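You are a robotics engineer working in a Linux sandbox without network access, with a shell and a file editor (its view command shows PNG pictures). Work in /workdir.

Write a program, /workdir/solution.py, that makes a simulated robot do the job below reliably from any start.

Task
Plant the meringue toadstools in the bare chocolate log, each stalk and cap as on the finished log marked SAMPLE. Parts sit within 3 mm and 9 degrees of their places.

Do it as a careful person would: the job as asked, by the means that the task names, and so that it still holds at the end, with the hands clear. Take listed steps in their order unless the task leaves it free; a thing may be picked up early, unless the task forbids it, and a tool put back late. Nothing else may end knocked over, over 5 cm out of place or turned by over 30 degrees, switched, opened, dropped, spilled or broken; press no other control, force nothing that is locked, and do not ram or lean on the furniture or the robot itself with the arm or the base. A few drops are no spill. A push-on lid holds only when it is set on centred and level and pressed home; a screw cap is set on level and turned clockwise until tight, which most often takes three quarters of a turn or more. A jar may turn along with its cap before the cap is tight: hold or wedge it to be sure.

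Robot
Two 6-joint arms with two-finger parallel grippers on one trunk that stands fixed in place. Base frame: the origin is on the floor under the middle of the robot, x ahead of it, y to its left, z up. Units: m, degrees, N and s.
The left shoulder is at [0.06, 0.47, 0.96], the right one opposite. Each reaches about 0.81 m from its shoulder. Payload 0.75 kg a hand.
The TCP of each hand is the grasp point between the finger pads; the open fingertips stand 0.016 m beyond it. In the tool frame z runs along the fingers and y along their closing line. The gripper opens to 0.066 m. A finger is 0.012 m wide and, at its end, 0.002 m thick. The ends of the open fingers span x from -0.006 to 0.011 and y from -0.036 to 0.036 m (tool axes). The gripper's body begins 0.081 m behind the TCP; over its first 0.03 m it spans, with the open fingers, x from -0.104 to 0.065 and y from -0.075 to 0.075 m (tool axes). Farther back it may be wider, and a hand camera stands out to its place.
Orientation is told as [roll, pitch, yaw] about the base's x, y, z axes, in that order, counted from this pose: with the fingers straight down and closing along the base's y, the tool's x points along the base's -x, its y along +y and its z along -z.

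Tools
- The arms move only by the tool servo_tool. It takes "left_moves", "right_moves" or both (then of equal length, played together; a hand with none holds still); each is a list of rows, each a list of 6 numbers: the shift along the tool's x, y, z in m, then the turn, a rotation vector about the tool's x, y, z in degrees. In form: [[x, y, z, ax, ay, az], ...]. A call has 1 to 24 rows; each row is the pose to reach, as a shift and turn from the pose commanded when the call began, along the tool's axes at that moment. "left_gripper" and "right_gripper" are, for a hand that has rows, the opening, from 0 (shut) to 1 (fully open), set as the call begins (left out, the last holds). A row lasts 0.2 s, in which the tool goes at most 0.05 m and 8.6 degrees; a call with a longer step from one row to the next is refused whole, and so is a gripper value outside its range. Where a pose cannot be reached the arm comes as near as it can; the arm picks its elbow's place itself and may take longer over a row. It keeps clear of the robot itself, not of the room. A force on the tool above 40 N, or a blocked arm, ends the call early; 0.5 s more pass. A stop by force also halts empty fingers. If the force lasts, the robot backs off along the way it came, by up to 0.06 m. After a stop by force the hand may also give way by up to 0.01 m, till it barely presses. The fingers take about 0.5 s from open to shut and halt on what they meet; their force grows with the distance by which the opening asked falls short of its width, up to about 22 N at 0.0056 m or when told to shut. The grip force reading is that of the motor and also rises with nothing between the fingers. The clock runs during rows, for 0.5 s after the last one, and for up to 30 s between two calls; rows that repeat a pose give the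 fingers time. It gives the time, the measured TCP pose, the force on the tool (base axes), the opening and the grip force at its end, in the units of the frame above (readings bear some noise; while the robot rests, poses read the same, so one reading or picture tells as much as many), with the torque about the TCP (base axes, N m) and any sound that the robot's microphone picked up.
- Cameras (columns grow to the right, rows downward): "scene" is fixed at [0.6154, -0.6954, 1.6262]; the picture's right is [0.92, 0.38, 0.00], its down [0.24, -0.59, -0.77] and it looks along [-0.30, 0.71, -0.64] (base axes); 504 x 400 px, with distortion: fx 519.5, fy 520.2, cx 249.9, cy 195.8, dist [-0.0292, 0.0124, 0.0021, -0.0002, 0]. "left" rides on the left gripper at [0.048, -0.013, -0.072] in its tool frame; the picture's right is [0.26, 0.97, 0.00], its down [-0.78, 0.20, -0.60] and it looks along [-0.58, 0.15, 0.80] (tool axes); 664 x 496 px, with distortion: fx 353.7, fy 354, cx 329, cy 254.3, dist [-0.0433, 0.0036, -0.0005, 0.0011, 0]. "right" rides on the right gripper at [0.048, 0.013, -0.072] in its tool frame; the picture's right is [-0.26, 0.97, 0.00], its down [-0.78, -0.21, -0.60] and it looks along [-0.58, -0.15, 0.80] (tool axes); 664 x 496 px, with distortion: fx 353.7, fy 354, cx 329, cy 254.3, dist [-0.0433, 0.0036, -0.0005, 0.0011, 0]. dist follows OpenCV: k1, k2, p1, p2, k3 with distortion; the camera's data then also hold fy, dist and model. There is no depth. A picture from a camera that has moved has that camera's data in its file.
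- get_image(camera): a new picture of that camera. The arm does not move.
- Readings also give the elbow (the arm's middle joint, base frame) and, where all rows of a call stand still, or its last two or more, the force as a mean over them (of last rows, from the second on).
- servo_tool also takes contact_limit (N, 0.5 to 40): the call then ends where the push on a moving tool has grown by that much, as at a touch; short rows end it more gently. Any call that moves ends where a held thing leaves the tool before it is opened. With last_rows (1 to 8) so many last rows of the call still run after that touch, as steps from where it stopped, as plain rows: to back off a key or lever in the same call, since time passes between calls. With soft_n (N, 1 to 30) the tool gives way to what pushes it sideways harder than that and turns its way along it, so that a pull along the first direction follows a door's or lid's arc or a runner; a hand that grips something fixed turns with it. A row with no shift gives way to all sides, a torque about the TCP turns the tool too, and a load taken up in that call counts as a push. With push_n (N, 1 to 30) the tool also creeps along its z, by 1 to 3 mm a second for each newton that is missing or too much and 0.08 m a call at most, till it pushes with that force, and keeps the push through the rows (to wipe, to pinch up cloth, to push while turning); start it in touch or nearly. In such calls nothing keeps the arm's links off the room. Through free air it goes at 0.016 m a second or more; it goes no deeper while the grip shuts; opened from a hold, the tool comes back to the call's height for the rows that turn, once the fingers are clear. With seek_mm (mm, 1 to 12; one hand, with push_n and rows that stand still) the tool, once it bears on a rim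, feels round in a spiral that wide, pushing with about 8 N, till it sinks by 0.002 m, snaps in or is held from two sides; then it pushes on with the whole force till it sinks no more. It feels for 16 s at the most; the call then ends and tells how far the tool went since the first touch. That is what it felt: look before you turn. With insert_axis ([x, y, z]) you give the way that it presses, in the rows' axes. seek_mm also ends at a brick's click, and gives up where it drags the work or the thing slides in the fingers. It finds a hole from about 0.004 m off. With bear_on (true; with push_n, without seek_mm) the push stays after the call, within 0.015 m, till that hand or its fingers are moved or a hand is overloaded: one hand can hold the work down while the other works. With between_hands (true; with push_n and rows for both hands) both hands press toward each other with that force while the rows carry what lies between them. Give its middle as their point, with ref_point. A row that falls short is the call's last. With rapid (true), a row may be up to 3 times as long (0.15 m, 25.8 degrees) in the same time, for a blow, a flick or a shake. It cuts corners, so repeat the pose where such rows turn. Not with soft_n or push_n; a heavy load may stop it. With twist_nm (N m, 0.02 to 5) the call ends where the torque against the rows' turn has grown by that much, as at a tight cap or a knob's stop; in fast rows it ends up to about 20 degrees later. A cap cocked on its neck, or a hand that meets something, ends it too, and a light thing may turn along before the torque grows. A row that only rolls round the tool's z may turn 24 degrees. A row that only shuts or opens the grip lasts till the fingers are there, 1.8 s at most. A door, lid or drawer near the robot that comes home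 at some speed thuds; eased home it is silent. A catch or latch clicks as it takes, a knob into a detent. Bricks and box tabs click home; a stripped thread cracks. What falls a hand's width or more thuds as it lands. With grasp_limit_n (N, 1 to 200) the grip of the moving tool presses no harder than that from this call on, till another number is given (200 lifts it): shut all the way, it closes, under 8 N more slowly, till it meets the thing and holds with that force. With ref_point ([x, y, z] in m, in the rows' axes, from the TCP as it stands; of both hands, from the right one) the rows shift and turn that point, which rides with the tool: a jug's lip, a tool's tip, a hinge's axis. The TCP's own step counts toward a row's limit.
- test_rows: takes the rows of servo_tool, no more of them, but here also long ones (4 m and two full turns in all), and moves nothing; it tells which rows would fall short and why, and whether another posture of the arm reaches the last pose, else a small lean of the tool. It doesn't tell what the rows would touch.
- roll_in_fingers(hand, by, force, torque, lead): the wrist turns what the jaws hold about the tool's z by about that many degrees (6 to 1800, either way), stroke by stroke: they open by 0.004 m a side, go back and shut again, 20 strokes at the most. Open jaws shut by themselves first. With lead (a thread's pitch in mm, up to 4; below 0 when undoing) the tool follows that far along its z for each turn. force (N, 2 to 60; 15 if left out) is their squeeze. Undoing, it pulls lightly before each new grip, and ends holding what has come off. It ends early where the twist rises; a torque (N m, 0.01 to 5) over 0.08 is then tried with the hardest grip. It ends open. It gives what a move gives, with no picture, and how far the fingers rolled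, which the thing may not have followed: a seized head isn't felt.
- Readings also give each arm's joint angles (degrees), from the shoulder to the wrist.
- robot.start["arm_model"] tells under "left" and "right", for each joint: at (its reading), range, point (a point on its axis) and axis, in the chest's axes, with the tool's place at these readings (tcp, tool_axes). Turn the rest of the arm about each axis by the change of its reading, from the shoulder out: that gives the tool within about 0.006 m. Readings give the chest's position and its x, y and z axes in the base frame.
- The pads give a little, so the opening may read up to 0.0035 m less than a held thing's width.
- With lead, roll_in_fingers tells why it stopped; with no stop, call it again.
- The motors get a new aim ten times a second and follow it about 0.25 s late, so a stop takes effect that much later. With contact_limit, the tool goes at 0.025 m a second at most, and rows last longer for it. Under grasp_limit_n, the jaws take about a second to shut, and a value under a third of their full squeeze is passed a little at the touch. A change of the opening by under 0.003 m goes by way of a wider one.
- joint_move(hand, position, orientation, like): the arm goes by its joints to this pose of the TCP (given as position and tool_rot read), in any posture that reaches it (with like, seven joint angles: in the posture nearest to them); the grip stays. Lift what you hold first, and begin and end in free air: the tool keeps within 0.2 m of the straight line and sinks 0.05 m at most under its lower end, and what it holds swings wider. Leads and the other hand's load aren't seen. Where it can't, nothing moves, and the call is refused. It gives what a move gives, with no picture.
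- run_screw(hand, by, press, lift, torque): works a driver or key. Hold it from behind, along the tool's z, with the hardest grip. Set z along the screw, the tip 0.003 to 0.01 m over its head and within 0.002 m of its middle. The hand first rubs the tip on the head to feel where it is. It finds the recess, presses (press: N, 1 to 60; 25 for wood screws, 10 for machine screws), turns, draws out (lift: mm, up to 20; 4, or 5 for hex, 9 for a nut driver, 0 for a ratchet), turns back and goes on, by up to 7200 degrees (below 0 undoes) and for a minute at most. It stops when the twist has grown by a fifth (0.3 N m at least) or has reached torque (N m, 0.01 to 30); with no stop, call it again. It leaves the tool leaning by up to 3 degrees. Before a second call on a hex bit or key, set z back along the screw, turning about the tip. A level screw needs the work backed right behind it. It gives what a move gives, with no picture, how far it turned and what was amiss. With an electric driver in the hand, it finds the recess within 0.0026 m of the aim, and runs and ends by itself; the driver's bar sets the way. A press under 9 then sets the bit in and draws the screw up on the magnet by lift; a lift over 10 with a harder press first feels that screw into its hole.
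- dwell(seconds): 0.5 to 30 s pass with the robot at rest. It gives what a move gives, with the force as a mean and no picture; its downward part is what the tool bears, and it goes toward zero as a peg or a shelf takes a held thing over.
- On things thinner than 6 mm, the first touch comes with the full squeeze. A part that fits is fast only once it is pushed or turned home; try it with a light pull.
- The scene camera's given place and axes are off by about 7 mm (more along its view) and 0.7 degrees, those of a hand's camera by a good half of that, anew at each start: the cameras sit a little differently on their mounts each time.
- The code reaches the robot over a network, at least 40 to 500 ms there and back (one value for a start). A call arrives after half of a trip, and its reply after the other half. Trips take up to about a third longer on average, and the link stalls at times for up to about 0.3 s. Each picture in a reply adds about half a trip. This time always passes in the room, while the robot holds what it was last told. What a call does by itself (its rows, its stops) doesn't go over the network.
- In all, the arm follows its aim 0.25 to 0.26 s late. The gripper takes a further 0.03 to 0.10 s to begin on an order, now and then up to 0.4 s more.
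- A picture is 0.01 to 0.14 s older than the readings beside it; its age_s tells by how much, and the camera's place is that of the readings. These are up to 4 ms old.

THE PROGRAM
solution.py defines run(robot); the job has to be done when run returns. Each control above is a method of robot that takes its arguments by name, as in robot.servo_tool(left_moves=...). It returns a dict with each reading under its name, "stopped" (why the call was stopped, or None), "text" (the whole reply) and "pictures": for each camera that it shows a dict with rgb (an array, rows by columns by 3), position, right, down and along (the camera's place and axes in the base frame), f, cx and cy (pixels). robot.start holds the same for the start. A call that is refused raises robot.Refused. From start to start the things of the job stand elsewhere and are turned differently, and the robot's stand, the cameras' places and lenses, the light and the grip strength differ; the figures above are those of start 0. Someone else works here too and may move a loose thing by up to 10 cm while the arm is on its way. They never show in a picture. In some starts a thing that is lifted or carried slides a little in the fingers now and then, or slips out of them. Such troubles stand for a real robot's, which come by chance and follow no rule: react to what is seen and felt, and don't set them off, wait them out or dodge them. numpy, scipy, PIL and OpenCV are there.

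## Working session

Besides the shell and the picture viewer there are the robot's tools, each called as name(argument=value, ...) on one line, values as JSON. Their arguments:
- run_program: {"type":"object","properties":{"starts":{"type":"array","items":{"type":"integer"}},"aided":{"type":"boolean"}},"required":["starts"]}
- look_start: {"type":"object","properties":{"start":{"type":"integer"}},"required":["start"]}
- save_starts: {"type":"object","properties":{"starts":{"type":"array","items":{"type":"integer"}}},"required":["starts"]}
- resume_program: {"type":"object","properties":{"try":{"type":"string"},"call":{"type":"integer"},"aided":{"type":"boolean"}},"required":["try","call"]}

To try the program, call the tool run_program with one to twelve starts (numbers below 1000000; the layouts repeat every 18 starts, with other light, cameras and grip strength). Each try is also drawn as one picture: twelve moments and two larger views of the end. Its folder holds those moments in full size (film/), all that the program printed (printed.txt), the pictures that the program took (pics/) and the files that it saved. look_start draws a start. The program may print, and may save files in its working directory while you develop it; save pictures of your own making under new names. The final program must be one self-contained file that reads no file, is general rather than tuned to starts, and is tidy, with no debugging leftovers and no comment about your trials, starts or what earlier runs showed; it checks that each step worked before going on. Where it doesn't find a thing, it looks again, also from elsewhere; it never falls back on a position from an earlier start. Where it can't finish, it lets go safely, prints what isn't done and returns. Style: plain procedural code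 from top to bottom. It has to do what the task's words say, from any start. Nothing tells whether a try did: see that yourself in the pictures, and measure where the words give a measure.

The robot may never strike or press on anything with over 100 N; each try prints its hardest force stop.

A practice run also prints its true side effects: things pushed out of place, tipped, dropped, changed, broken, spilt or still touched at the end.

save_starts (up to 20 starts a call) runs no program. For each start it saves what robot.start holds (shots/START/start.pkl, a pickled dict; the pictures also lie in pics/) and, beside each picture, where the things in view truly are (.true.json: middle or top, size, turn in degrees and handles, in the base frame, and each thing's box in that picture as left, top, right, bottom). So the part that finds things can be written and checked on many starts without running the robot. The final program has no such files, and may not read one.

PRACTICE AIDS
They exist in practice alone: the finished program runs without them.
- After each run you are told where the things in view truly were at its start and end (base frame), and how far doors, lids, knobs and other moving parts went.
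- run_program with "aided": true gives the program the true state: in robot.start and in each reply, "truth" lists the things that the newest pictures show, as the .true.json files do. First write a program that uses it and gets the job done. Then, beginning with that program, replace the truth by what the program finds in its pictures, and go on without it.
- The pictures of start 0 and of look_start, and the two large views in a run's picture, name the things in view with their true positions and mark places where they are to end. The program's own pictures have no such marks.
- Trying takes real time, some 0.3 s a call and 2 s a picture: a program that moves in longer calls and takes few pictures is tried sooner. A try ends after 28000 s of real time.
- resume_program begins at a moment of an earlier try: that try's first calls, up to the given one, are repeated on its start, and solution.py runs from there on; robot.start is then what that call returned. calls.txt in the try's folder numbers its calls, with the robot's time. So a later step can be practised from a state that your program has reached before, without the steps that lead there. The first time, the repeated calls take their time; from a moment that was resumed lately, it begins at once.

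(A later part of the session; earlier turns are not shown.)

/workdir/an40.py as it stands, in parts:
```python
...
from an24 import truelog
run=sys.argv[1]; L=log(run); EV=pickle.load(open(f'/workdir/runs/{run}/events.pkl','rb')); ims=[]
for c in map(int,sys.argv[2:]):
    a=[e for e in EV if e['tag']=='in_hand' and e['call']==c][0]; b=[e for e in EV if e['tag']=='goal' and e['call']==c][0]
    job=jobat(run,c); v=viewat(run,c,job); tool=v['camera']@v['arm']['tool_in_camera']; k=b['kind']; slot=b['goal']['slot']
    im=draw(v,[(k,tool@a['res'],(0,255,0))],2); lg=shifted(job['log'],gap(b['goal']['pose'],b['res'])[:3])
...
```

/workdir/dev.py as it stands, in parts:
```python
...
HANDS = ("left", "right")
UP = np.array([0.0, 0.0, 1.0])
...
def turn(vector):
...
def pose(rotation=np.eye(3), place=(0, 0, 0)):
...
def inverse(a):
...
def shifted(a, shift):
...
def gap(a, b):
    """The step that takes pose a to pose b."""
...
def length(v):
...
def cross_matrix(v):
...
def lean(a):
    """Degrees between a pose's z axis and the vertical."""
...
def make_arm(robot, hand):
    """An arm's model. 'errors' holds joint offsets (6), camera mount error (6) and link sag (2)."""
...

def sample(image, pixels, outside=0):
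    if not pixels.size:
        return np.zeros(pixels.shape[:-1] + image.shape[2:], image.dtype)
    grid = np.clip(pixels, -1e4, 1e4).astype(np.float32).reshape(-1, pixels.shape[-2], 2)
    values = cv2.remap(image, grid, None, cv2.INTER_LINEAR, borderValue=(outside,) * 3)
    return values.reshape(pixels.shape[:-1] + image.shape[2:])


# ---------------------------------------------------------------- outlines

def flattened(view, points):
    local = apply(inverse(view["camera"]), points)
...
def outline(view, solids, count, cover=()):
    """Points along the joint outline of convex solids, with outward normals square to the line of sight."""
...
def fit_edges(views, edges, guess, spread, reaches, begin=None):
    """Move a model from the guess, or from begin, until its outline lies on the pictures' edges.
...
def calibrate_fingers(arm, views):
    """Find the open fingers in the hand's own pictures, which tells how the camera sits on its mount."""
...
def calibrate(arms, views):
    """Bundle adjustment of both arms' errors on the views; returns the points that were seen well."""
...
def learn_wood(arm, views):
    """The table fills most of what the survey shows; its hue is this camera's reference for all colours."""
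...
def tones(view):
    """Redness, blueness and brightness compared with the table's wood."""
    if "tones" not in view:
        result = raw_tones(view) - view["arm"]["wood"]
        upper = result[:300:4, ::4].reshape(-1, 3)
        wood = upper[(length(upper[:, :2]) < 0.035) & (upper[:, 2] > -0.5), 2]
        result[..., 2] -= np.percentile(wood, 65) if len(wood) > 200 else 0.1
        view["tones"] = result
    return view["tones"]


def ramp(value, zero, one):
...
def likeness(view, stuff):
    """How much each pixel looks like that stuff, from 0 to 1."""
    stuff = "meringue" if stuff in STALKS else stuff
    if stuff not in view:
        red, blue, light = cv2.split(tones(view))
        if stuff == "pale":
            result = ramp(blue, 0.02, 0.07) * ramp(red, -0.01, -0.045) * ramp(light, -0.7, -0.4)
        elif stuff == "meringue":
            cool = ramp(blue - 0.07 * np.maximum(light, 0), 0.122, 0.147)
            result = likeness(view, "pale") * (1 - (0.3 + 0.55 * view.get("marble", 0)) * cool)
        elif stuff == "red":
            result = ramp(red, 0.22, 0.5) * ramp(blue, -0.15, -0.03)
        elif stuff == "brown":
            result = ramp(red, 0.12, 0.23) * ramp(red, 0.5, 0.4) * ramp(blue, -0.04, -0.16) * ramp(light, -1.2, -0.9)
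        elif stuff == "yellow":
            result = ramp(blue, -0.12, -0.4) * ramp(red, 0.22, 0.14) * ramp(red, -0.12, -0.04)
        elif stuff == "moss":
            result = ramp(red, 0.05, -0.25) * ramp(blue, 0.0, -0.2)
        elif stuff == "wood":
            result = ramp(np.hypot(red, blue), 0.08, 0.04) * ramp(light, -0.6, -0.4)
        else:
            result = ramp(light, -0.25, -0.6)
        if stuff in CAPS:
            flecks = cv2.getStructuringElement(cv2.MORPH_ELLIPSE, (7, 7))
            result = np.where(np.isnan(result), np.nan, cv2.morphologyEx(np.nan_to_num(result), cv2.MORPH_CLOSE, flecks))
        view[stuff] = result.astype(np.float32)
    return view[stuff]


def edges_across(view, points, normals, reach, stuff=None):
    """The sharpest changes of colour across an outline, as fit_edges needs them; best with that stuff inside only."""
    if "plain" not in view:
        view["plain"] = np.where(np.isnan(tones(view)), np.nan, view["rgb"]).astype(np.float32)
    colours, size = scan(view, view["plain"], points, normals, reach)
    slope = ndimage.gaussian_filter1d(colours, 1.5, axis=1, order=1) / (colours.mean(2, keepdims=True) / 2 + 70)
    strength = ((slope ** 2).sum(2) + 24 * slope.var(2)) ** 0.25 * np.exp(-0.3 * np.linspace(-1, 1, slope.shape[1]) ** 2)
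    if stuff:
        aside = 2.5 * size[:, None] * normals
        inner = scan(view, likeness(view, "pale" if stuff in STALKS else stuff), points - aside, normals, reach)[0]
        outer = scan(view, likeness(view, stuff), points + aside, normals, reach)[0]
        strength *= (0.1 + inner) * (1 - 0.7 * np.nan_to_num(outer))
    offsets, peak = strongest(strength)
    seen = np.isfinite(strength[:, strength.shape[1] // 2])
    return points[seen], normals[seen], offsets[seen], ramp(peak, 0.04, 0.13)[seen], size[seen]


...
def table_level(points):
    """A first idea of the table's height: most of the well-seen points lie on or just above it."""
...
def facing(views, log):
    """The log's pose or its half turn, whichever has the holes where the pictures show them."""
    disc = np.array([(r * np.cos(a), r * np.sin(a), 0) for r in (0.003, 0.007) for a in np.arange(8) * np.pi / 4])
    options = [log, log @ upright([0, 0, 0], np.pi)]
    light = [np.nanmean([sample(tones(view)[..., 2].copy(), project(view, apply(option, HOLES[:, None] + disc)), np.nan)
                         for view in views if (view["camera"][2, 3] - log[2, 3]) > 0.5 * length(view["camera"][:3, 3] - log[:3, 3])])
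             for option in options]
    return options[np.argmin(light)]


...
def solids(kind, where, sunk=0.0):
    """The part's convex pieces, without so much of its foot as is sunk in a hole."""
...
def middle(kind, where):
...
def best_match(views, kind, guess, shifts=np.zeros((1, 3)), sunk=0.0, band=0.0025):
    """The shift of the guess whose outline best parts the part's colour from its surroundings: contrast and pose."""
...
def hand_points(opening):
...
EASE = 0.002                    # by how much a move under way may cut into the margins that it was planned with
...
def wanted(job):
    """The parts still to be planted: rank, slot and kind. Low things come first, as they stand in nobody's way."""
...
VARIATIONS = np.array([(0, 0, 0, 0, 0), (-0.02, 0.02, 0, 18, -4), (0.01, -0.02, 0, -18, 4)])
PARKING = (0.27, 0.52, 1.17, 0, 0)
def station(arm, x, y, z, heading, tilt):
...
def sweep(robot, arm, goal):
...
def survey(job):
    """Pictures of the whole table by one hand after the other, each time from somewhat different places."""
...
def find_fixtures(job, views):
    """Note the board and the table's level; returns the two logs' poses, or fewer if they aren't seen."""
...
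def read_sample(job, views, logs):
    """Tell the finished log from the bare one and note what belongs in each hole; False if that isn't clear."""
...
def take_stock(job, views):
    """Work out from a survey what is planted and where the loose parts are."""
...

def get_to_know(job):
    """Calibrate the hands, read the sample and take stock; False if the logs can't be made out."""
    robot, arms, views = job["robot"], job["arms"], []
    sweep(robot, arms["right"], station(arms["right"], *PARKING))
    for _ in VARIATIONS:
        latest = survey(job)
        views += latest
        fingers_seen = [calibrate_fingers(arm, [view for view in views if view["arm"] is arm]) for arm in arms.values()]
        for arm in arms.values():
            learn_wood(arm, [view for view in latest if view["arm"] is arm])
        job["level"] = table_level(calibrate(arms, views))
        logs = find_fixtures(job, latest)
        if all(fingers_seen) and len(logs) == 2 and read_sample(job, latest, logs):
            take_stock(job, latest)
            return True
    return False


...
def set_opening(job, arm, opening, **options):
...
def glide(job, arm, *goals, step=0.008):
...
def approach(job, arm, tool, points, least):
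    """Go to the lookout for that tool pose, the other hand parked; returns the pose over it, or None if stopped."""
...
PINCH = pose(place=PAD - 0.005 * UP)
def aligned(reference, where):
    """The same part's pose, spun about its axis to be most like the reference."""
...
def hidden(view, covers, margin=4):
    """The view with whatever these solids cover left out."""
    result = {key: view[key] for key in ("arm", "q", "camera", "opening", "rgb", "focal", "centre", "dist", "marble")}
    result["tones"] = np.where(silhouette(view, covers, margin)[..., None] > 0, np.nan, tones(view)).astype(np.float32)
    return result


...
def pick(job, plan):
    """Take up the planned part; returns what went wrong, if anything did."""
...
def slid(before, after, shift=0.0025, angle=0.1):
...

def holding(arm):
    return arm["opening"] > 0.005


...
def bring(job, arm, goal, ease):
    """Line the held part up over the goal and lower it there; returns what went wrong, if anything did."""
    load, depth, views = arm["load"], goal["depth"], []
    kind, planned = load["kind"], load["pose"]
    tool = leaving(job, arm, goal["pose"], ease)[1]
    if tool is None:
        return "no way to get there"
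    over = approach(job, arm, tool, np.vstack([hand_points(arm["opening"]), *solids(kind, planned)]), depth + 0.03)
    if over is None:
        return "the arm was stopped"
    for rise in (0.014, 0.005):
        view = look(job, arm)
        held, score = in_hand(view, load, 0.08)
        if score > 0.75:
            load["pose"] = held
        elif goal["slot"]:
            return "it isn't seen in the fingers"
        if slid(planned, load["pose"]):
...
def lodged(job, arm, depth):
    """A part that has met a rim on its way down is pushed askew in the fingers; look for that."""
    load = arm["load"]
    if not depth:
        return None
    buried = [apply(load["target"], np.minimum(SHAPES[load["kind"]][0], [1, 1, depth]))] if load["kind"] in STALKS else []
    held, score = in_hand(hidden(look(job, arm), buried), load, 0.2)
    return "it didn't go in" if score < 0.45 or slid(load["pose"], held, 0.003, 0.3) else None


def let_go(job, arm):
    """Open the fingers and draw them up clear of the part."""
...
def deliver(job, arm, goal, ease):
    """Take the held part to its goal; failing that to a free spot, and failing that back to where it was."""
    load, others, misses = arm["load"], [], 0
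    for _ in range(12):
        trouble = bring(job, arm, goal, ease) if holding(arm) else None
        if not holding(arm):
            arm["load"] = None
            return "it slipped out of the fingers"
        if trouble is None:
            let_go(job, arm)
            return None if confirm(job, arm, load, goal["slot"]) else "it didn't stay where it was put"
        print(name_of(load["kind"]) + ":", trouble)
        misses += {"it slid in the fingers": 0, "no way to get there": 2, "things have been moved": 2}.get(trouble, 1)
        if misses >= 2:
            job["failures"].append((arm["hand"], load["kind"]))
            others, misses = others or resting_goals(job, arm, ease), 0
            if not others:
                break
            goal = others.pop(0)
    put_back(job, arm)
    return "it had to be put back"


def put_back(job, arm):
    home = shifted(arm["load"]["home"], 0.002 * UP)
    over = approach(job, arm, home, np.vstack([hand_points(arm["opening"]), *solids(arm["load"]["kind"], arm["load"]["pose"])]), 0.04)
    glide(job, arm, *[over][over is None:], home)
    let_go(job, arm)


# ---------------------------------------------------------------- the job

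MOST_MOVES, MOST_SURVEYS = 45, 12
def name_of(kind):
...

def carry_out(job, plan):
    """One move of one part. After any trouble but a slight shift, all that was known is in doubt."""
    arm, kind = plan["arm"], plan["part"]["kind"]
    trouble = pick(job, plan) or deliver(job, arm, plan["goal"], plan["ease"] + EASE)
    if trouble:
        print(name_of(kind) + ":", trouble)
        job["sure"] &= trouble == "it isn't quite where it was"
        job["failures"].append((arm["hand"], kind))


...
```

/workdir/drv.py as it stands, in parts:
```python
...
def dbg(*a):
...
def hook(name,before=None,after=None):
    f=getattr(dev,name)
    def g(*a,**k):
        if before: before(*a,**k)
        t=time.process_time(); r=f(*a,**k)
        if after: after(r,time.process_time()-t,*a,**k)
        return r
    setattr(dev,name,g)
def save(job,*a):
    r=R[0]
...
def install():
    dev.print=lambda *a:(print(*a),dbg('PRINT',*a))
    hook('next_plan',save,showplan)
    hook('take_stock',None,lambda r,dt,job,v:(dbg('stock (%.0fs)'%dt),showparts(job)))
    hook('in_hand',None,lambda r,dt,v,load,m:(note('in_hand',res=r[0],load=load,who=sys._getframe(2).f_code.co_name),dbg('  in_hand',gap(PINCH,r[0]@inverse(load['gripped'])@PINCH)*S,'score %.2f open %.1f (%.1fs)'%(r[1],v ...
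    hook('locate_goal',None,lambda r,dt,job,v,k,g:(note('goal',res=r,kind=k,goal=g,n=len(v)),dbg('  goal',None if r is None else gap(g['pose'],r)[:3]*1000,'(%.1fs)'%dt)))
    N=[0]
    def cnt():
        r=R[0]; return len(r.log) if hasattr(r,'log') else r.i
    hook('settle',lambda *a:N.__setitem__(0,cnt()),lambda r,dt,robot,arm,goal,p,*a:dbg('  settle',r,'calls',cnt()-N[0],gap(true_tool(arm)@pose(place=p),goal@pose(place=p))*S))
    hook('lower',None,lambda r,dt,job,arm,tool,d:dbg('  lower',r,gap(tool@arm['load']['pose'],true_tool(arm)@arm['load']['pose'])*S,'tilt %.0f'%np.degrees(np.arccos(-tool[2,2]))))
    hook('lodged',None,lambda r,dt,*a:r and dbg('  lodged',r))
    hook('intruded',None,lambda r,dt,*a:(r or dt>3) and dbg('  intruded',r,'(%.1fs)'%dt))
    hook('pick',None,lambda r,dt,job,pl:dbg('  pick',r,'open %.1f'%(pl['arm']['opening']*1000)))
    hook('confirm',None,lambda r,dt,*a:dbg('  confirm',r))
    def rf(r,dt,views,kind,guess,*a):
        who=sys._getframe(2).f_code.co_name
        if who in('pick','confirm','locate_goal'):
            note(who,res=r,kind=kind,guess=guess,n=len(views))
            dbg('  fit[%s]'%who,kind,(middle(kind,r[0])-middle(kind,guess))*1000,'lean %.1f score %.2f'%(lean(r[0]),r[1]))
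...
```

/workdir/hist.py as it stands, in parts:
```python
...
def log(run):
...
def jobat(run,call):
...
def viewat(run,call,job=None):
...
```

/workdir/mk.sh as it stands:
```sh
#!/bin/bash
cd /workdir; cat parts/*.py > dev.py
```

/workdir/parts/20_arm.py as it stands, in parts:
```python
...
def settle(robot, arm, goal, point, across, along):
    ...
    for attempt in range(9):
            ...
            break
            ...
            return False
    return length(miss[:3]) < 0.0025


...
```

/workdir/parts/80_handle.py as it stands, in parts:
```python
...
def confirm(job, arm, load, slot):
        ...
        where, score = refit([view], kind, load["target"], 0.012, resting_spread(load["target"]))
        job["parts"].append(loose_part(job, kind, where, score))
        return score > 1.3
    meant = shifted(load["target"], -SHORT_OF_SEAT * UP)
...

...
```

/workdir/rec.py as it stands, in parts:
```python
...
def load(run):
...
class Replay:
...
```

```bash
cd /workdir; cat > an41.py <<'E'
"""narrow vs wide in-hand fit against truth"""
from hist import *
import sys
def fits(view,load):
    kind, gripped = load["kind"], load["gripped"]
    own = dict(view, camera=inverse(view["arm"]["tool_in_camera"]))
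    def edges(_, where, reach):
        return edges_across(own, *outline(own, solids(kind, where), 80), reach)
    def fit(swivel, slide, offset):
        guess, lever = PINCH @ pose(turn([0, swivel, 0])) @ inverse(PINCH) @ gripped, np.eye(6)
        lever[:3, 3:] = -cross_matrix(guess[:3, 3] - PINCH[:3, 3])
        spread = lever @ np.diag(np.r_[slide, 0.0006, slide, 0.03, 0.04, 0.03] ** 2) @ lever.T
        where, share = fit_edges([own], edges, guess, spread, (14, 8, 4, 3), shifted(guess, offset))
        return aligned(gripped, where), share + best_match([own], kind, where)[0] / 2 - 0.4 * abs(swivel)
    n=fit(0,.001,np.zeros(3))
    if n[1]>=1.15 and not slid(gripped,n[0]): return n,n
    offsets = 0.005 * np.array([(0, 0, 0), (-1, 0, 0), (1, 0, 0), (0, 0, -1), (0, 0, 1)])
    return n,max((fit(s,.003,o) for s in np.linspace(-.65,.65,11) for o in offsets),key=lambda o:o[1])
S=np.r_[[1000]*3,[57.3]*3]
for run in sys.argv[1:]:
    L=log(run); EV=pickle.load(open(f'/workdir/runs/{run}/events.pkl','rb'))
    for a in EV:
        if a['tag']!='in_hand' or a['who']!='bring': continue
        job=jobat(run,a['call']); v=viewat(run,a['call'],job); load=a['load']; k=load['kind']
        n,w=fits(v,load)
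        if w[1]<n[1]+0.02 and not slid(load['gripped'],n[0]): continue
        tool=v['camera']@v['arm']['tool_in_camera']; e=middle(k,tool@n[0])
        t=min((t for t in v['truth'] if t['name'].startswith(k+' toad')),key=lambda t:length(t['centre']-e))
        g=lambda p:(gap(PINCH,p@inverse(load['gripped'])@PINCH)*S)[[0,2,4]]
        print('%-11s %3d %-6s n %.2f w %+.2f %s %s | lean n %.0f w %.0f true %s | err n %s w %s'%(run,a['call'],k,n[1],w[1]-n[1],g(n[0]),g(w[0]),lean(tool@n[0]),lean(tool@w[0]),t.get('tilt'),(e-t['centre'])*1000,(middle(k,tool@w[0])-t['centre'])*1000),flush=True)
E
time (python an41.py $(ls runs | grep -E '^018_') > v/a41a.txt & python an41.py $(ls runs | grep -E '^019_') > v/a41b.txt; wait); cat v/a41a.txt v/a41b.txt | cut -c1-190
```

```text
018_start10 195 yellow n 1.12 w +0.18 [-1.2 -0.3  0.1] [-2.   0.5  0.9] | lean n 2 w 0 true 1 | err n [-3.8 -1.5  2.1] w [-2.5 -1.5  1.8]
018_start10 289 short  n 0.61 w +0.19 [-0.4 -0.1  0.3] [ 5.   0.1 15.4] | lean n 1 w 16 true 0 | err n [-254.9 -158.1   46.5] w [-260.  -161.2   44.3]
018_start10 291 short  n 0.65 w +0.18 [-0.3 -0.2 -0.1] [ 3.3 -0.3  0.8] | lean n 0 w 1 true 0 | err n [-237.7 -150.4    1.6] w [-240.4 -152.    -0.1]
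018_start10 294 short  n 0.69 w +0.17 [ 0.2 -0.2  0.5] [ 1.7  1.8 -0.4] | lean n 1 w 0 true 0 | err n [-252.  -184.8   44.4] w [-252.2 -184.4   41.9]
018_start10 297 short  n 0.91 w +0.02 [0.1 0.  0.1] [ 0.1 -0.1  0. ] | lean n 0 w 0 true 0 | err n [-263.4 -156.7   49.5] w [-263.5 -156.7   49.6]
018_start3  249 brown  n 0.91 w +0.05 [ 0.8  0.2 -0.2] [0.4 2.6 0.7] | lean n 1 w 3 true 8 | err n [-3.1 -1.9  2.5] w [-1.8 -3.2  0.8]
018_start3  251 brown  n 0.97 w +0.10 [ 0.  -0.1 -0.2] [-0.4  1.5 -0.2] | lean n 2 w 2 true 6 | err n [-4.4 -1.2  1.3] w [-3.2 -1.9  0.4]
018_start4   62 short  n 1.03 w +0.06 [-0.  -0.4 -1.2] [-0.1  0.9 -6. ] | lean n 92 w 87 true 92 | err n [ 0.4  1.9 -1.1] w [ 0.8  1.8 -2.5]
018_start4  207 tall   n 1.13 w +0.05 [0.6 0.  1.3] [0.7 0.3 0.8] | lean n 1 w 1 true 0 | err n [ 1.5  2.8 -1.2] w [ 1.5  2.7 -1.4]
018_start4  240 tall   n 0.83 w +0.23 [-0.7 -0.5  0.1] [-1.4 -0.9 -0.8] | lean n 1 w 0 true 1 | err n [ 3.6  4.5 -0.4] w [3.6 4.6 0.4]
018_start6  247 brown  n 1.14 w +0.03 [ 0.1  0.3 -0.8] [-0.1  0.8 -1. ] | lean n 1 w 2 true 2 | err n [-2.7  1.8  2.7] w [-2.3  1.5  2.4]
018_start7  103 short  n 0.69 w +0.51 [ 0.4  0.1 -0.1] [-1.6  2.9 -8.8] | lean n 3 w 6 true 7 | err n [-0.8 -3.4  2.6] w [ 0.9 -0.5  0.7]
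018_start7  141 short  n 0.64 w +0.38 [-0.   0.1  0.2] [-7.1 -0.2 21.8] | lean n 1 w 22 true 23 | err n [-1.5 -4.7 -2.6] w [ 0.7 -1.6  2.4]
018_start7  143 short  n 0.61 w +0.50 [0.1 0.2 0.4] [-7.  -0.6 21.4] | lean n 3 w 24 true 26 | err n [-1.7 -5.1 -3.5] w [ 0.8 -2.1  1.6]
018_start7  145 short  n 1.05 w +0.03 [-0.4 -0.   0.7] [-0.8  0.5  0.1] | lean n 2 w 2 true 21 | err n [ 1.3 -2.4  0.4] w [ 1.8 -2.1  0.2]
018_start7  147 short  n 0.97 w +0.07 [-0.4 -0.1  0.9] [-1.7  1.1 14.7] | lean n 1 w 14 true 20 | err n [ 1.6 -2.9  0.7] w [ 2.5 -1.4  0.2]
018_start7  256 tall   n 1.05 w +0.22 [-1.  -0.1 -0.1] [-2.5 -0.1  0.5] | lean n 0 w 1 true 1 | err n [-0.6 -2.5  1.3] w [ 0.6 -1.7  1.9]
018_start8   90 short  n 0.76 w +0.38 [ 0.1 -0.1  0.5] [ 2.5  1.8 -0.2] | lean n 1 w 0 true 2 | err n [0.5 0.5 0.2] w [ 0.5  0.6 -2.8]
018_start8  168 tall   n 1.09 w +0.11 [-0.3 -0.1 -0.2] [-0.2 -0.8  0.4] | lean n 1 w 1 true 1 | err n [ 1.3 -0.1 -3.4] w [ 0.6  0.  -3. ]
018_start8  170 tall   n 1.13 w +0.05 [ 0.6 -0.1 -0.7] [ 0.9 -1.  -0.4] | lean n 2 w 2 true 2 | err n [ 1.8  0.2 -4.6] w [ 0.9  0.4 -4.2]
019_start11 194 yellow n 1.15 w +0.05 [-0.   0.3  1.7] [-0.6  2.3 -4.6] | lean n 0 w 7 true 2 | err n [-1.8  1.2 -3.5] w [-0.4  2.4 -4.4]
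019_start12  85 short  n 1.04 w +0.12 [ 0.   0.3 -0.2] [-0.1  0.6 -0.6] | lean n 1 w 1 true 1 | err n [-2.6 -4.5  0.3] w [-2.3 -4.7  0.2]
019_start13 165 tall   n 1.09 w +0.06 [-0.3 -0.1 -1.1] [-0.3  1.5 -5.9] | lean n 93 w 88 true 94 | err n [ 6.  -2.6  2. ] w [ 6.  -2.2  0.4]
019_start13 195 tall   n 0.99 w +0.11 [-0.5 -0.3  0.1] [ 0.7 -0.7 -6.5] | lean n 1 w 6 true 1 | err n [ 6.3 -4.8  3.7] w [ 5.9 -5.4  3.1]
019_start14  79 short  n 0.85 w +0.19 [ 0.5  0.2 -0.3] [-0.8  1.6  6.8] | lean n 1 w 7 true 1 | err n [ 0.1  5.3 -2.2] w [ 1.6  5.6 -1.9]
019_start14  81 short  n 0.93 w +0.05 [ 0.8 -0.2 -1.5] [ 1.1 -1.2 -1.5] | lean n 2 w 2 true 6 | err n [ 0.6  5.8 -2.3] w [-0.4  5.7 -2.2]
019_start14 152 tall   n 1.09 w +0.08 [-1.  -0.7 -0.5] [-1.2 -0.9  0.2] | lean n 1 w 1 true 1 | err n [ 1.   5.9 -2.7] w [ 0.9  5.9 -2.4]
019_start14 154 tall   n 1.00 w +0.11 [-0.8 -0.7 -0.7] [-0.3  1.1 -7.2] | lean n 1 w 7 true 0 | err n [ 0.2  6.6 -2.1] w [ 1.1  7.4 -3.8]
019_start14 156 tall   n 1.05 w +0.14 [-0.2 -0.5  0.3] [-0.9 -2.1  7.6] | lean n 0 w 8 true 7 | err n [ 1.4  6.2 -3.6] w [ 0.5  5.7 -1.9]
019_start14 160 tall   n 0.99 w +0.13 [ 0.2  0.  -0.4] [  1.1  -1.6 -12. ] | lean n 0 w 12 true 1 | err n [ 0.2  6.6 -2.3] w [-1.3  5.8 -2.2]
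019_start14 162 tall   n 1.09 w +0.06 [0.6 0.3 1.3] [ 0.2 -0.6  7.4] | lean n 2 w 8 true 12 | err n [-0.5  3.7 -2. ] w [-0.8  3.7 -0.6]
019_start14 164 tall   n 1.13 w +0.02 [ 0.4 -0.1  1.6] [ 0.6 -0.5  1.3] | lean n 0 w 0 true 10 | err n [-1.4  3.9 -1.5] w [-1.7  3.6 -1.4]
019_start14 187 tall   n 1.07 w +0.03 [-0.4 -0.2 -0.2] [-1.5  1.1  5.8] | lean n 0 w 6 true 0 | err n [-0.   5.8 -2.6] w [ 1.3  6.5 -2.6]
019_start15 121 tall   n 1.15 w +0.05 [-0.1  0.   1. ] [-0.2  0.1  1.2] | lean n 1 w 1 true 0 | err n [-0.1 -3.1  0. ] w [ 0.1 -3.1  0. ]
019_start9  269 yellow n 1.13 w +0.06 [-0.3  0.1  0.5] [-0.6  1.   0.3] | lean n 1 w 0 true 1 | err n [-0.6 -1.5 -3. ] w [ 0.2 -1.8 -3.5]
real	0m55.759s
user	1m29.285s
sys	0m3.739s
```

```bash
cd /workdir; cp dev.py dev019.py; python - <<'E'
import re
def sub(f,a,b):
    s=open(f).read(); assert s.count(a)==1,(f,a,s.count(a)); open(f,'w').write(s.replace(a,b))
H='parts/80_handle.py'
sub(H,"/ 2 - 0.4 * abs(swivel)","/ 2 - 0.42 * abs(swivel) ** 0.5")
sub(H,"buried), load, 0.2)","buried), load, 0.12)")
sub(H,'''def holding(arm):
    return arm["opening"] > 0.005
''','''def holding(job, arm):
    """Whether the part is still between the fingers; if they have closed further, they get time to shut."""
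    if 0.005 < arm["opening"] < arm["load"]["width"] - 0.0065:
        set_opening(job, arm, 0)
    return arm["opening"] > 0.005


def with_load(arm):
    """Points all over the hand and the part in it."""
    return np.vstack([hand_points(arm["opening"]), *solids(arm["load"]["kind"], arm["load"]["pose"])])
''')
sub(H,'''np.vstack([hand_points(arm["opening"]), *solids(kind, planned)]), depth + 0.03)
    if over is None:
''','''with_load(arm), depth + 0.03)
    if over is None or not holding(job, arm):
''')
sub(H,'''ease) if holding(arm) else None
        if not holding(arm):''','''ease) if holding(job, arm) else None
        if not holding(job, arm):''')
sub(H,'''    put_back(job, arm)
    return "it had to be put back"
''','''    return "it has to be put back"
''')
sub(H,'''def put_back(job, arm):
    home = shifted(arm["load"]["home"], 0.002 * UP)
    over = approach(job, arm, home, np.vstack([hand_points(arm["opening"]), *solids(arm["load"]["kind"], arm["load"]["pose"])]), 0.04)
    glide(job, arm, *[over][over is None:], home)
    let_go(job, arm)
''','''def put_back(job, arm):
    """Let the held part go where it was picked up."""
    home = shifted(arm["load"]["home"], 0.002 * UP)
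    over = approach(job, arm, home, with_load(arm), 0.04) if holding(job, arm) else None
    if over is not None:
        glide(job, arm, over, home)
    if over is not None or not holding(job, arm):
        let_go(job, arm)
''')
sub(H,'''"""Take the held part to its goal; failing that to a free spot, and failing that back to where it was."""''','''"""Take the held part to its goal, or failing that to a free spot; returns what went wrong, if anything did."""''')
S='parts/75_scene.py'
sub(S,'''def get_to_know(job):
    """Calibrate the hands, read the sample and take stock; False if the logs can't be made out."""
    robot, arms, views = job["robot"], job["arms"], []
    sweep(robot, arms["right"], station(arms["right"], *PARKING))
    for _ in VARIATIONS:
        latest = survey(job)
        views += latest
        fingers_seen = [calibrate_fingers(arm, [view for view in views if view["arm"] is arm]) for arm in arms.values()]
        for arm in arms.values():
            learn_wood(arm, [view for view in latest if view["arm"] is arm])
        job["level"] = table_level(calibrate(arms, views))
        logs = find_fixtures(job, latest)
        if all(fingers_seen) and len(logs) == 2 and read_sample(job, latest, logs):
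            take_stock(job, latest)
            return True
    return False
''','''def get_to_know(job, views):
    """Add a survey to the views, calibrate the hands on them, read the sample and take stock; True if all that worked."""
    robot, arms = job["robot"], job["arms"]
    sweep(robot, arms["right"], station(arms["right"], *PARKING))
    latest = survey(job)
    views += latest
    fingers_seen = [calibrate_fingers(arm, [view for view in views if view["arm"] is arm]) for arm in arms.values()]
    for arm in arms.values():
        learn_wood(arm, [view for view in latest if view["arm"] is arm])
    job["level"] = table_level(calibrate(arms, views))
    logs = find_fixtures(job, latest)
    if not (all(fingers_seen) and len(logs) == 2 and read_sample(job, latest, logs)):
        return False
    take_stock(job, latest)
    return True
''')
M='parts/90_main.py'
s=open(M).read(); i=s.index('def carry_out')
s=s[:i]+'''def guarded(job, step, *arguments):
    """Run a step. If it breaks off, as on a refused call or a useless picture, all that was known is in doubt."""
    try:
        return step(job, *arguments)
    except Exception as fault:
        print("%s broke off: %r" % (step.__name__, fault))
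        job["sure"] = False
        return None


def carry_out(job, plan):
    """One move of one part. After any trouble but a slight shift, all that was known is in doubt."""
    arm, kind = plan["arm"], plan["part"]["kind"]
    trouble = pick(job, plan) or deliver(job, arm, plan["goal"], plan["ease"] + EASE)
    if trouble:
        print(name_of(kind) + ":", trouble)
        job["sure"] &= trouble == "it isn't quite where it was"
        job["failures"].append((arm["hand"], kind))


def empty_hands(job):
    """Put back any part that is still held; True if the hands are then empty."""
    for arm in 3 * list(job["arms"].values()):
        if arm["load"]:
            guarded(job, put_back, arm)
    return not any(arm["load"] for arm in job["arms"].values())


def plant_all(job):
    """Plant part by part until a fresh survey shows the log complete, or nothing more can be done."""
    idle_surveys = 1
    for _ in range(MOST_MOVES):
        plan = guarded(job, next_plan) if job["sure"] else None
        finished = idle_surveys and job["sure"] and not wanted(job)
        if plan:
            guarded(job, carry_out, plan)
            idle_surveys = 0
            if not empty_hands(job):
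                return
        elif finished or idle_surveys > len(VARIATIONS) or job["surveys"] >= MOST_SURVEYS:
            return
        else:
            guarded(job, look_again)
            idle_surveys += 1


def run(robot):
    job = {"robot": robot, "arms": {hand: make_arm(robot, hand) for hand in HANDS}, "surveys": 0,
           "boards": [], "failures": [], "alarms": [], "chance": np.random.default_rng(0)}
    views = []
    if not any(guarded(job, get_to_know, views) for _ in VARIATIONS):
        print("not done: the two logs couldn't be made out, so nothing was planted")
        return
    plant_all(job)
    for arm in job["arms"].values():
        guarded(job, park, arm)
    for _, slot, kind in wanted(job):
        print("not done: the %s for hole %d" % (name_of(kind), slot["hole"] + 1))
    if not wanted(job):
        print("all five toadstools are planted as on the sample" if job["sure"] else "not done: the last check of the log")
'''
open(M,'w').write(s)
D='drv.py'
sub(D,"    setattr(dev,name,g)\n","    g.__name__=name; setattr(dev,name,g)\n")
sub(D,"    hook('next_plan',save,showplan)\n","""    hook('next_plan',save,showplan)
    def loud(name):
        f=getattr(dev,name)
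        def g(*a,**k):
            try: return f(*a,**k)
            except Exception:
                dbg(traceback.format_exc()); raise
        g.__name__=name; setattr(dev,name,g)
    for n in('next_plan','carry_out','look_again','get_to_know','put_back'): loud(n)
""")
E
./mk.sh; python -c "import dev"; python -m pyflakes dev.py 2>&1 | head
```

```text
python3.13: No module named pyflakes
```

run_program(starts=[16,17,18,19,20,23], aided=true)

```text
start 16: the simulator could not run this start; take another

start 17: the simulator could not run this start; take another

start 18: the simulator could not run this start; take another

start 19: the simulator could not run this start; take another

start 20: the simulator could not run this start; take another

start 23: the simulator could not run this start; take another
```

```bash
cd /workdir; ls -la runs | tail -9; for d in runs/020_*; do echo $d; ls $d | head; done 2>/dev/null | head -30; df -h /workdir /tmp | cat; free -m; ps aux --sort=-rss | head -5 | cut -c1-160; du -sh runs; python -c "import solution; print('import ok')"
```

```text
drwxr-xr-x  4 agent agent 4096 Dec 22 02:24 019_start14
drwxr-xr-x  4 agent agent 4096 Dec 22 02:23 019_start15
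drwxr-xr-x  4 agent agent 4096 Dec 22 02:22 019_start9
drwxr-xr-x  4 agent agent 4096 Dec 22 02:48 020_start16
drwxr-xr-x  4 agent agent 4096 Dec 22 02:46 020_start17
drwxr-xr-x  4 agent agent 4096 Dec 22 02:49 020_start18
drwxr-xr-x  4 agent agent 4096 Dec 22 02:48 020_start19
drwxr-xr-x  4 agent agent 4096 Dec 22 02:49 020_start20
drwxr-xr-x  4 agent agent 4096 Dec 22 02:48 020_start23
runs/020_start16
debug.txt
job_130.pkl
job_45.pkl
job_65.pkl
pics
printed.txt
solution.py
runs/020_start17
debug.txt
job_127.pkl
job_150.pkl
job_45.pkl
job_68.pkl
job_97.pkl
pics
printed.txt
solution.py
runs/020_start18
debug.txt
job_114.pkl
job_141.pkl
job_163.pkl
job_193.pkl
job_216.pkl
job_45.pkl
job_64.pkl
job_93.pkl
pics
runs/020_start19
Filesystem      Size  Used Avail Use% Mounted on
/dev/vda        252G  3.5G   78G   5% /
/dev/vda        252G  3.5G   78G   5% /
               total        used        free      shared  buff/cache   available
Mem:            3987         348        3679          13         168        3639
Swap:              0           0           0
USER       PID %CPU %MEM    VSZ   RSS TTY      STAT START   TIME COMMAND
root         1  0.6  0.3  68224 13896 ?        S<Ll Dec21   3:23 /process_api --firecracker-init --addr 0.0.0.0:2024 --max-ws-buffer-size 32768 --block-local-co
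agent     6668  0.0  0.1   7112  4220 ?        R    04:27   0:00 ps aux --sort=-rss
agent      446  0.0  0.0   6204  3516 ?        Ss   Dec21   0:01 bash /dev/fd/3
1.9G	runs
import ok
```

```bash
cd /workdir; for d in runs/020_*; do echo "== $d $(ls $d/pics | wc -l) files"; ls -la --time-style=full-iso $d/debug.txt $d/printed.txt | awk '{print $5,$7,$9}'; ls -t $d/pics | head -1; ls -lt --time-style=full-iso $d/pics | sed -n 2p | awk '{print $7}'; tail -3 $d/debug.txt | cut -c1-200; tail -3 $d/printed.txt | cut -c1-200; done; dmesg 2>/dev/null | tail -5; uptime
```

```text
== runs/020_start16 114 files
3957 04:26:43.252608076 runs/020_start16/debug.txt
197 02:45:16.964398316 runs/020_start16/printed.txt
000_left.json
00:00:00.000000000
[143 t=395]   pick None open 15.6
[146 t=402]   in_hand [-0.3 -0.   0.7  0.6 -0.5 -1.1] score 0.97 open 15.6 (886.9s)
[146 t=402]   goal [-0.2  0.3  0.8] (0.1s)
calibration: 92% of 5358 sightings fit, views off the model by 0.3 mm
sample: yellow on tall, red on short, brown on tall, yellow on short, red on tall
short stalk: it didn't stay where it was put
== runs/020_start17 138 files
5013 02:47:27.446272933 runs/020_start17/debug.txt
191 02:47:27.444402813 runs/020_start17/printed.txt
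000_left.json
00:00:00.000000000
[168 t=376]   settle False calls 8 [ 0.1  1.3 -2.4  0.3  0.1 -0.2]
[168 t=376]   pick the hand doesn't get there open 32.0
[168 t=376] PRINT tall stalk: the hand doesn't get there
calibration: 95% of 6058 sightings fit, views off the model by 0.4 mm
sample: yellow on tall, red on short, brown on tall, yellow on short, red on tall
tall stalk: the hand doesn't get there
== runs/020_start18 132 files
7655 02:49:29.160407007 runs/020_start18/debug.txt
152 02:38:16.920383839 runs/020_start18/printed.txt
000_left.json
00:00:00.000000000
[220 t=525]   fit[pick] red [ 0.2 -0.2  0.3] lean 0.0 score 1.65
[222 t=530]   fit[pick] red [-0.2  0.2  0.3] lean 0.2 score 1.77
[224 t=534]   settle True calls 1 [-0.4  0.5 -0.9  0.  -0.1  0. ]
calibration: 94% of 4994 sightings fit, views off the model by 0.2 mm
sample: yellow on tall, red on short, brown on tall, yellow on short, red on tall
== runs/020_start19 124 files
7085 04:26:41.888550314 runs/020_start19/debug.txt
152 02:39:14.332385818 runs/020_start19/printed.txt
000_left.json
00:00:00.000000000
[210 t=476]   in_hand [-0.5 -0.2  0.2 -0.  -1.2  0. ] score 1.27 open 41.1 (180.4s)
[210 t=476]   fit[locate_goal] short [ 0.9  0.6 -0.2] lean 0.4 score 1.62
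[210 t=476]   goal [ 0.8  0.6 -0.2] (622.4s)
calibration: 89% of 4888 sightings fit, views off the model by 0.4 mm
sample: yellow on tall, red on short, brown on tall, yellow on short, red on tall
== runs/020_start20 120 files
6649 03:27:46.584486187 runs/020_start20/debug.txt
152 02:38:36.976384530 runs/020_start20/printed.txt
000_left.json
00:00:00.000000000
[189 t=470] PLAN yellow at [434.5 109.4 912.7] lean 0 -> hole 3 by left cost 0.3 ease 0 tilt 20 open 49 (1s)
[192 t=477]   fit[pick] yellow [-0.8  0.2  0.5] lean 0.0 score 1.69
[194 t=482]   fit[pick] yellow [-0.  -0.  -0.1] lean 0.1 score 1.77
calibration: 92% of 5956 sightings fit, views off the model by 0.4 mm
sample: yellow on tall, red on short, brown on tall, yellow on short, red on tall
== runs/020_start23 128 files
4999 04:26:41.780608025 runs/020_start23/debug.txt
197 02:44:36.712396928 runs/020_start23/printed.txt
000_left.json
00:00:00.000000000
[178 t=481]   goal [-0.9  0.6  2.2] (0.0s)
[180 t=484]   in_hand [ 0.1  0.2 -0.1  0.7  1.3 -0.4] score 1.29 open 14.8 (189.2s)
[180 t=484]   goal [-0.8  0.6  2.4] (588.0s)
calibration: 91% of 5307 sightings fit, views off the model by 0.3 mm
sample: yellow on tall, red on short, brown on tall, yellow on short, red on tall
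short stalk: it didn't stay where it was put
 04:27:26 up  9:20,  0 users,  load average: 6.46, 11.81, 12.98
```

```bash
cd /workdir; cp dev.py dev020.py; python - <<'E'
def sub(f,a,b):
    s=open(f).read(); assert s.count(a)==1,(f,a,s.count(a)); open(f,'w').write(s.replace(a,b))
sub('parts/30_cam.py','''def sample(image, pixels, outside=0):
    if not pixels.size:
        return np.zeros(pixels.shape[:-1] + image.shape[2:], image.dtype)
    grid = np.clip(pixels, -1e4, 1e4).astype(np.float32).reshape(-1, pixels.shape[-2], 2)
    values = cv2.remap(image, grid, None, cv2.INTER_LINEAR, borderValue=(outside,) * 3)
    return values.reshape(pixels.shape[:-1] + image.shape[2:])
''','''def sample(image, pixels, outside=0):
    """The image's values at these pixels. Images are kept in few bits; only the patch that is needed is widened."""
    if not pixels.size:
        return np.zeros(pixels.shape[:-1] + image.shape[2:], np.float32)
    columns, rows = (np.clip(pixels[..., k], -2, image.shape[1 - k] + 1).astype(np.float32).reshape(-1, pixels.shape[-2])
                     for k in (0, 1))
    left, top = (int(min(max(grid.min(), 0), size - 2)) for grid, size in zip((columns, rows), image.shape[1::-1]))
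    patch = image[top:int(rows.max()) + 3, left:int(columns.max()) + 3].astype(np.float32)
    values = cv2.remap(patch, columns - left, rows - top, cv2.INTER_LINEAR, borderValue=(outside,) * 3)
    return values.reshape(pixels.shape[:-1] + image.shape[2:])
''')
T='parts/45_tones.py'
sub(T,'view["tones"] = result\n','view["tones"] = result.astype(np.float16)\n')
sub(T,'cv2.split(tones(view))','cv2.split(tones(view).astype(np.float32))')
sub(T,'view[stuff] = result.astype(np.float32)','view[stuff] = result.astype(np.float16)')
sub(T,'view["rgb"]).astype(np.float32)','view["rgb"]).astype(np.float16)')
sub(T,'''        elif stuff == "moss":
            result = ramp(red, 0.05, -0.25) * ramp(blue, 0.0, -0.2)
''','')
sub('parts/50_logs.py','tones(view)[..., 2].copy()','tones(view)[..., 2]')
sub('parts/80_handle.py','np.nan, tones(view)).astype(np.float32)','np.nan, tones(view)).astype(np.float16)')
M='parts/90_main.py'
sub(M,'''    views = []
    if not any(guarded(job, get_to_know, views) for _ in VARIATIONS):
        print("not done: the two logs couldn't be made out, so nothing was planted")
        return
''','''    views = []
    if not any(guarded(job, get_to_know, views) for _ in VARIATIONS):
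        print("not done: the two logs couldn't be made out, so nothing was planted")
        return
    views.clear()
''')
E
grep -n moss parts/*.py; ./mk.sh; time timeout 500 python an42.py
cat > an43.py <<'E'
import rec,sys,importlib,time,numpy as np,os
np.set_printoptions(precision=1,suppress=True,linewidth=200)
dev=importlib.import_module(sys.argv[1])
def stop(job):
    print(time.process_time(), job['log'][:3,3]*1000)
    for p in job['parts']: print(p['kind'],dev.middle(p['kind'],p['pose'])*1000,'%.2f'%p['score'],end='; ')
    print(flush=True); os._exit(0)
dev.next_plan=stop
dev.run(rec.Replay('/workdir/runs/'+sys.argv[2]))
E
python an43.py dev 019_start13 & python an43.py dev020 019_start13 > v/o.txt; wait; cat v/o.txt
```

```text
start 112
survey rss 133 peak 133
calibration: 96% of 4415 sightings fit, views off the model by 0.3 mm
calibrate rss 180 peak 244
find_fixtures rss 288 peak 331
sample: yellow on tall, red on short, brown on tall, yellow on short, red on tall
read_sample rss 303 peak 331
take_stock rss 354 peak 354
{'rgb': 988, 'tones': 1976, 'dark': 658, 'wood': 658, 'plain': 1976, 'pale': 658, 'marble': 329, 'yellow': 658, 'brown': 658, 'red': 658, 'meringue': 658}
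next_plan rss 354 peak 354
calibration: 89% of 6373 sightings fit, views off the model by 0.4 mm
sample: yellow on tall, red on short, brown on tall, yellow on short, red on tall
150.543753204 [545.7  22.5 902.3]
short [ 458.6 -227.8  921.4] 1.72; tall [ 442.6 -171.4  910.7] 1.86; tall [ 365.8 -269.   927.8] 1.64; short [295.  287.9 917.9] 1.52; tall [316.2 156.2 932.9] 1.40; yellow [ 519.2 -215.1  912.5] 1.90; yellow [303.9 109.1 917. ] 1.87; brown [288.1  37.9 917.9] 1.59; red [400.4 122.  918. ] 1.82; red [374.9 236.2 908.6] 1.89; 
calibration: 89% of 6373 sightings fit, views off the model by 0.4 mm
sample: yellow on tall, red on short, brown on tall, yellow on short, red on tall
139.092462584 [545.7  22.5 902.3]
short [ 458.6 -227.8  921.4] 1.72; tall [ 442.6 -171.4  910.7] 1.86; tall [ 365.8 -269.   927.8] 1.64; short [295.  287.9 917.9] 1.52; tall [316.2 156.2 932.9] 1.40; yellow [ 519.2 -215.1  912.5] 1.90; yellow [303.9 109.1 917. ] 1.87; brown [288.1  37.9 917.9] 1.58; red [400.4 122.  918. ] 1.82; red [374.9 236.2 908.6] 1.89; 
real	1m42.629s
user	1m52.599s
sys	0m1.950s
```

```bash
cd /workdir; for s in 16 17 23; do echo == $s; grep -B14 -A3 "PRINT .*stalk" runs/020_start$s/debug.txt | cut -c1-150; done
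```

```text
== 16
[66 t=168]   confirm True
[66 t=168] PLAN short at [433.4 290.6 910.5] lean 89 -> spot [354.  176.  918.8] lean 92 by left cost 15.5 ease 0 tilt 10 open 32 (35s)
[69 t=204]   fit[pick] short [ 0.4 -0.3 -0.6] lean 90.5 score 1.70
[71 t=209]   fit[pick] short [ 0.1 -0.   0.7] lean 91.5 score 1.81
[73 t=212]   settle True calls 1 [-0.1  0.   0.  -0.2 -0.5 -0. ]
[75 t=217]   pick None open 15.7
[77 t=221]   in_hand [-0.2  0.2 -0.  -0.  -0.4  0.8] score 1.00 open 15.7 (1.3s)
[77 t=221]   goal [0. 0. 0.] (0.4s)
[79 t=227]   in_hand [-0.3 -0.1  0.1  0.  -0.4 -0.8] score 0.96 open 15.7 (1.2s)
[79 t=227]   goal [0. 0. 0.] (0.0s)
[81 t=232]   settle True calls 1 [ 0.5 -0.   0.4 -0.6 -0.4  0. ]
[82 t=234]   lower None [ 0.4  0.2 -0.4  0.6  0.2 -0.1] tilt 20
[85 t=240]   fit[confirm] short [-0.1  0.6 -0.6] lean 92.5 score 1.29
[85 t=240]   confirm False
[85 t=240] PRINT short stalk: it didn't stay where it was put
[131 t=339] stock (68s)
[131 t=339]    part tall [440.4  59.9 909. ] lean 94 score 1.78 float -0.9
[131 t=339]    part tall [268.7 -82.8 924.8] lean 0 score 1.45 float -1.7
== 17
[140 t=318]   in_hand [-0.  -0.2  0.1  0.3  0.8 -0.2] score 1.26 open 15.0 (0.1s)
[140 t=318]   goal [0.9 1.3 0.5] (0.0s)
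[142 t=322]   in_hand [ 0.1 -0.1  0.2  0.3  0.3 -0.2] score 1.21 open 15.0 (0.1s)
[142 t=322]   goal [0.9 1.4 0.6] (0.1s)
[146 t=329]   settle True calls 3 [ 0.1 -0.1 -0.5  0.1 -0.2 -0.1]
[147 t=332]   lower None [-0.7  0.2  1.4 -0.6  1.1  0. ] tilt 35
[148 t=332]   in_hand [-0.4 -0.1  0.   0.1  0.3 -0.1] score 1.23 open 15.0 (0.0s)
[151 t=339]   fit[confirm] tall [-1.2 -0.1 -0.4] lean 0.8 score 1.71
[151 t=339]   confirm True
[151 t=339] PLAN tall at [297.6 -98.8 928.1] lean 0 -> hole 0 by left cost 1.3 ease 0 tilt 45 open 32 (0s)
[157 t=356]   fit[pick] tall [ 0.7 -0.5 -1.2] lean 0.0 score 1.29
[159 t=360]   fit[pick] tall [ 0.3 -0.6 -0.3] lean 0.1 score 1.29
[168 t=376]   settle False calls 8 [ 0.1  1.3 -2.4  0.3  0.1 -0.2]
[168 t=376]   pick the hand doesn't get there open 32.0
[168 t=376] PRINT tall stalk: the hand doesn't get there
== 23
[72 t=185]   confirm True
[72 t=185] PLAN short at [390.  155.4 904.8] lean 101 -> spot [348.   78.  914.4] lean 92 by left cost 15.7 ease 0 tilt 13 open 32 (23s)
[78 t=225]   fit[pick] short [ 0.4  1.1 -0.5] lean 102.4 score 1.68
[80 t=230]   fit[pick] short [-0.3 -0.1  0.7] lean 101.7 score 1.75
[83 t=236]   settle True calls 2 [-0.5 -0.5 -0.1  0.2  0.1  0.1]
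[85 t=241]   pick None open 15.6
[87 t=245]   in_hand [ 0.7  0.1  0.1 -0.1 -0.2  0.3] score 1.03 open 15.6 (1.3s)
[87 t=245]   goal [0. 0. 0.] (0.4s)
[89 t=251]   in_hand [ 0.7  0.1  0.1 -0.1  0.1  0.3] score 1.12 open 15.6 (1.3s)
[89 t=251]   goal [0. 0. 0.] (0.0s)
[92 t=258]   settle True calls 2 [-0.3  0.1  0.9 -0.5 -0.2 -0.2]
[93 t=260]   lower None [ 0.1  0.7 -0.1  0.5  0.3  0.3] tilt 20
[96 t=266]   fit[confirm] short [ 2.9  0.4 -0.5] lean 92.3 score 1.29
[96 t=266]   confirm False
[96 t=266] PRINT short stalk: it didn't stay where it was put
[142 t=370] stock (59s)
[142 t=370]    part tall [305.3 -30.5 922.4] lean 0 score 1.53 float 1.0
[142 t=370]    part tall [ 309.3 -133.9  921.9] lean 0 score 1.50 float 0.5
```

```bash
cd /workdir; uptime; grep -h -m1 stock runs/019_*/debug.txt; grep -h END runs/019_*/debug.txt; grep -h -m1 stock runs/020_*/debug.txt; python - <<'E'
def sub(f,a,b):
    s=open(f).read(); assert s.count(a)==1,(f,a,s.count(a)); open(f,'w').write(s.replace(a,b))
sub('parts/20_arm.py','    return length(miss[:3]) < 0.0025\n','    return length(miss[:2]) < 3 * across and abs(miss[2]) < 3.5 * along and length(miss[3:]) < 0.1\n')
sub('parts/80_handle.py','''where, score))
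        return score > 1.3''','''where, score))
        return score > 1.15''')
E
./mk.sh; cat > an44.py <<'E'
import rec,sys,dev,cProfile,pstats,os,time
pr=cProfile.Profile()
def stop(job):
    pr.disable(); print(time.process_time()); pstats.Stats(pr).sort_stats('cumtime').print_stats(28); sys.stdout.flush(); os._exit(0)
dev.next_plan=stop
r=rec.Replay('/workdir/runs/'+sys.argv[1]); pr.enable(); dev.run(r)
E
python an44.py 019_start13 | cut -c1-130 | grep -v '^$'
```

```text
 04:36:34 up  9:30,  0 users,  load average: 0.15, 2.57, 7.59
[46 t=113] stock (96s)
[46 t=108] stock (99s)
[46 t=118] stock (90s)
[46 t=99] stock (67s)
[46 t=100] stock (90s)
[46 t=100] stock (75s)
[324 t=807] END real 1414s cpu 194s
[326 t=777] END real 1411s cpu 192s
[376 t=999] END real 1667s cpu 201s
[358 t=807] END real 1444s cpu 174s
[328 t=729] END real 1331s cpu 177s
[327 t=733] END real 1302s cpu 155s
[46 t=98] stock (86s)
[46 t=100] stock (80s)
[46 t=97] stock (41s)
[46 t=100] stock (68s)
[46 t=103] stock (77s)
[46 t=102] stock (64s)
calibration: 89% of 6373 sightings fit, views off the model by 0.4 mm
sample: yellow on tall, red on short, brown on tall, yellow on short, red on tall
155.762455954
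         18632328 function calls (18383178 primitive calls) in 139.749 seconds
   Ordered by: cumulative time
   List reduced from 661 to 28 due to restriction <28>
   ncalls  tottime  percall  cumtime  percall filename:lineno(function)
        1    0.000    0.000  139.749  139.749 /workdir/dev.py:1790(run)
        2    0.000    0.000  139.726   69.863 /workdir/dev.py:1744(guarded)
        2    0.000    0.000  139.726   69.863 /workdir/dev.py:1794(<genexpr>)
   2742/1    0.007    0.000  139.726  139.726 {built-in method builtins.any}
        1    0.000    0.000  139.726  139.726 /workdir/dev.py:1387(get_to_know)
        1    0.001    0.001  106.298  106.298 /workdir/dev.py:1370(take_stock)
138175/4324    0.164    0.000  105.550    0.024 {built-in method builtins.max}
      113    0.011    0.000   99.962    0.885 /workdir/dev.py:885(best_fits)
        5    0.018    0.004   93.173   18.635 /workdir/dev.py:922(find_parts)
      140    0.001    0.000   90.396    0.646 /workdir/dev.py:937(<genexpr>)
       88    0.015    0.000   90.395    1.027 /workdir/dev.py:904(part_at)
     4982    0.737    0.000   77.738    0.016 /workdir/dev.py:855(best_match)
196182/83838    0.396    0.000   58.734    0.001 {built-in method builtins.sorted}
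     3890    0.046    0.000   58.533    0.015 /workdir/dev.py:887(<genexpr>)
    70612    5.111    0.000   44.367    0.001 /workdir/dev.py:861(<genexpr>)
    21707    8.790    0.000   38.134    0.002 /workdir/dev.py:413(outline)
    67767    5.444    0.000   34.878    0.001 /workdir/dev.py:351(project)
      404    0.010    0.000   33.427    0.083 /workdir/dev.py:876(refit)
      307    0.489    0.002   27.207    0.089 /workdir/dev.py:454(fit_edges)
      302    0.005    0.000   25.265    0.084 /workdir/dev.py:868(fit_part)
     3856    0.088    0.000   23.213    0.006 /workdir/dev.py:869(edges)
    68711   16.242    0.000   21.132    0.000 /workdir/dev.py:356(distorted)
        1    0.263    0.263   19.475   19.475 /workdir/dev.py:577(calibrate)
        1    0.134    0.134   17.384   17.384 /workdir/dev.py:553(tracks)
    67767    2.483    0.000   17.156    0.000 /workdir/dev.py:379(sample)
     4046    1.020    0.000   16.960    0.004 /workdir/dev.py:719(edges_across)
      175    0.665    0.004   12.771    0.073 /workdir/dev.py:538(matches)
        5    0.000    0.000   11.953    2.391 /workdir/dev.py:1337(inspect_slot)
```

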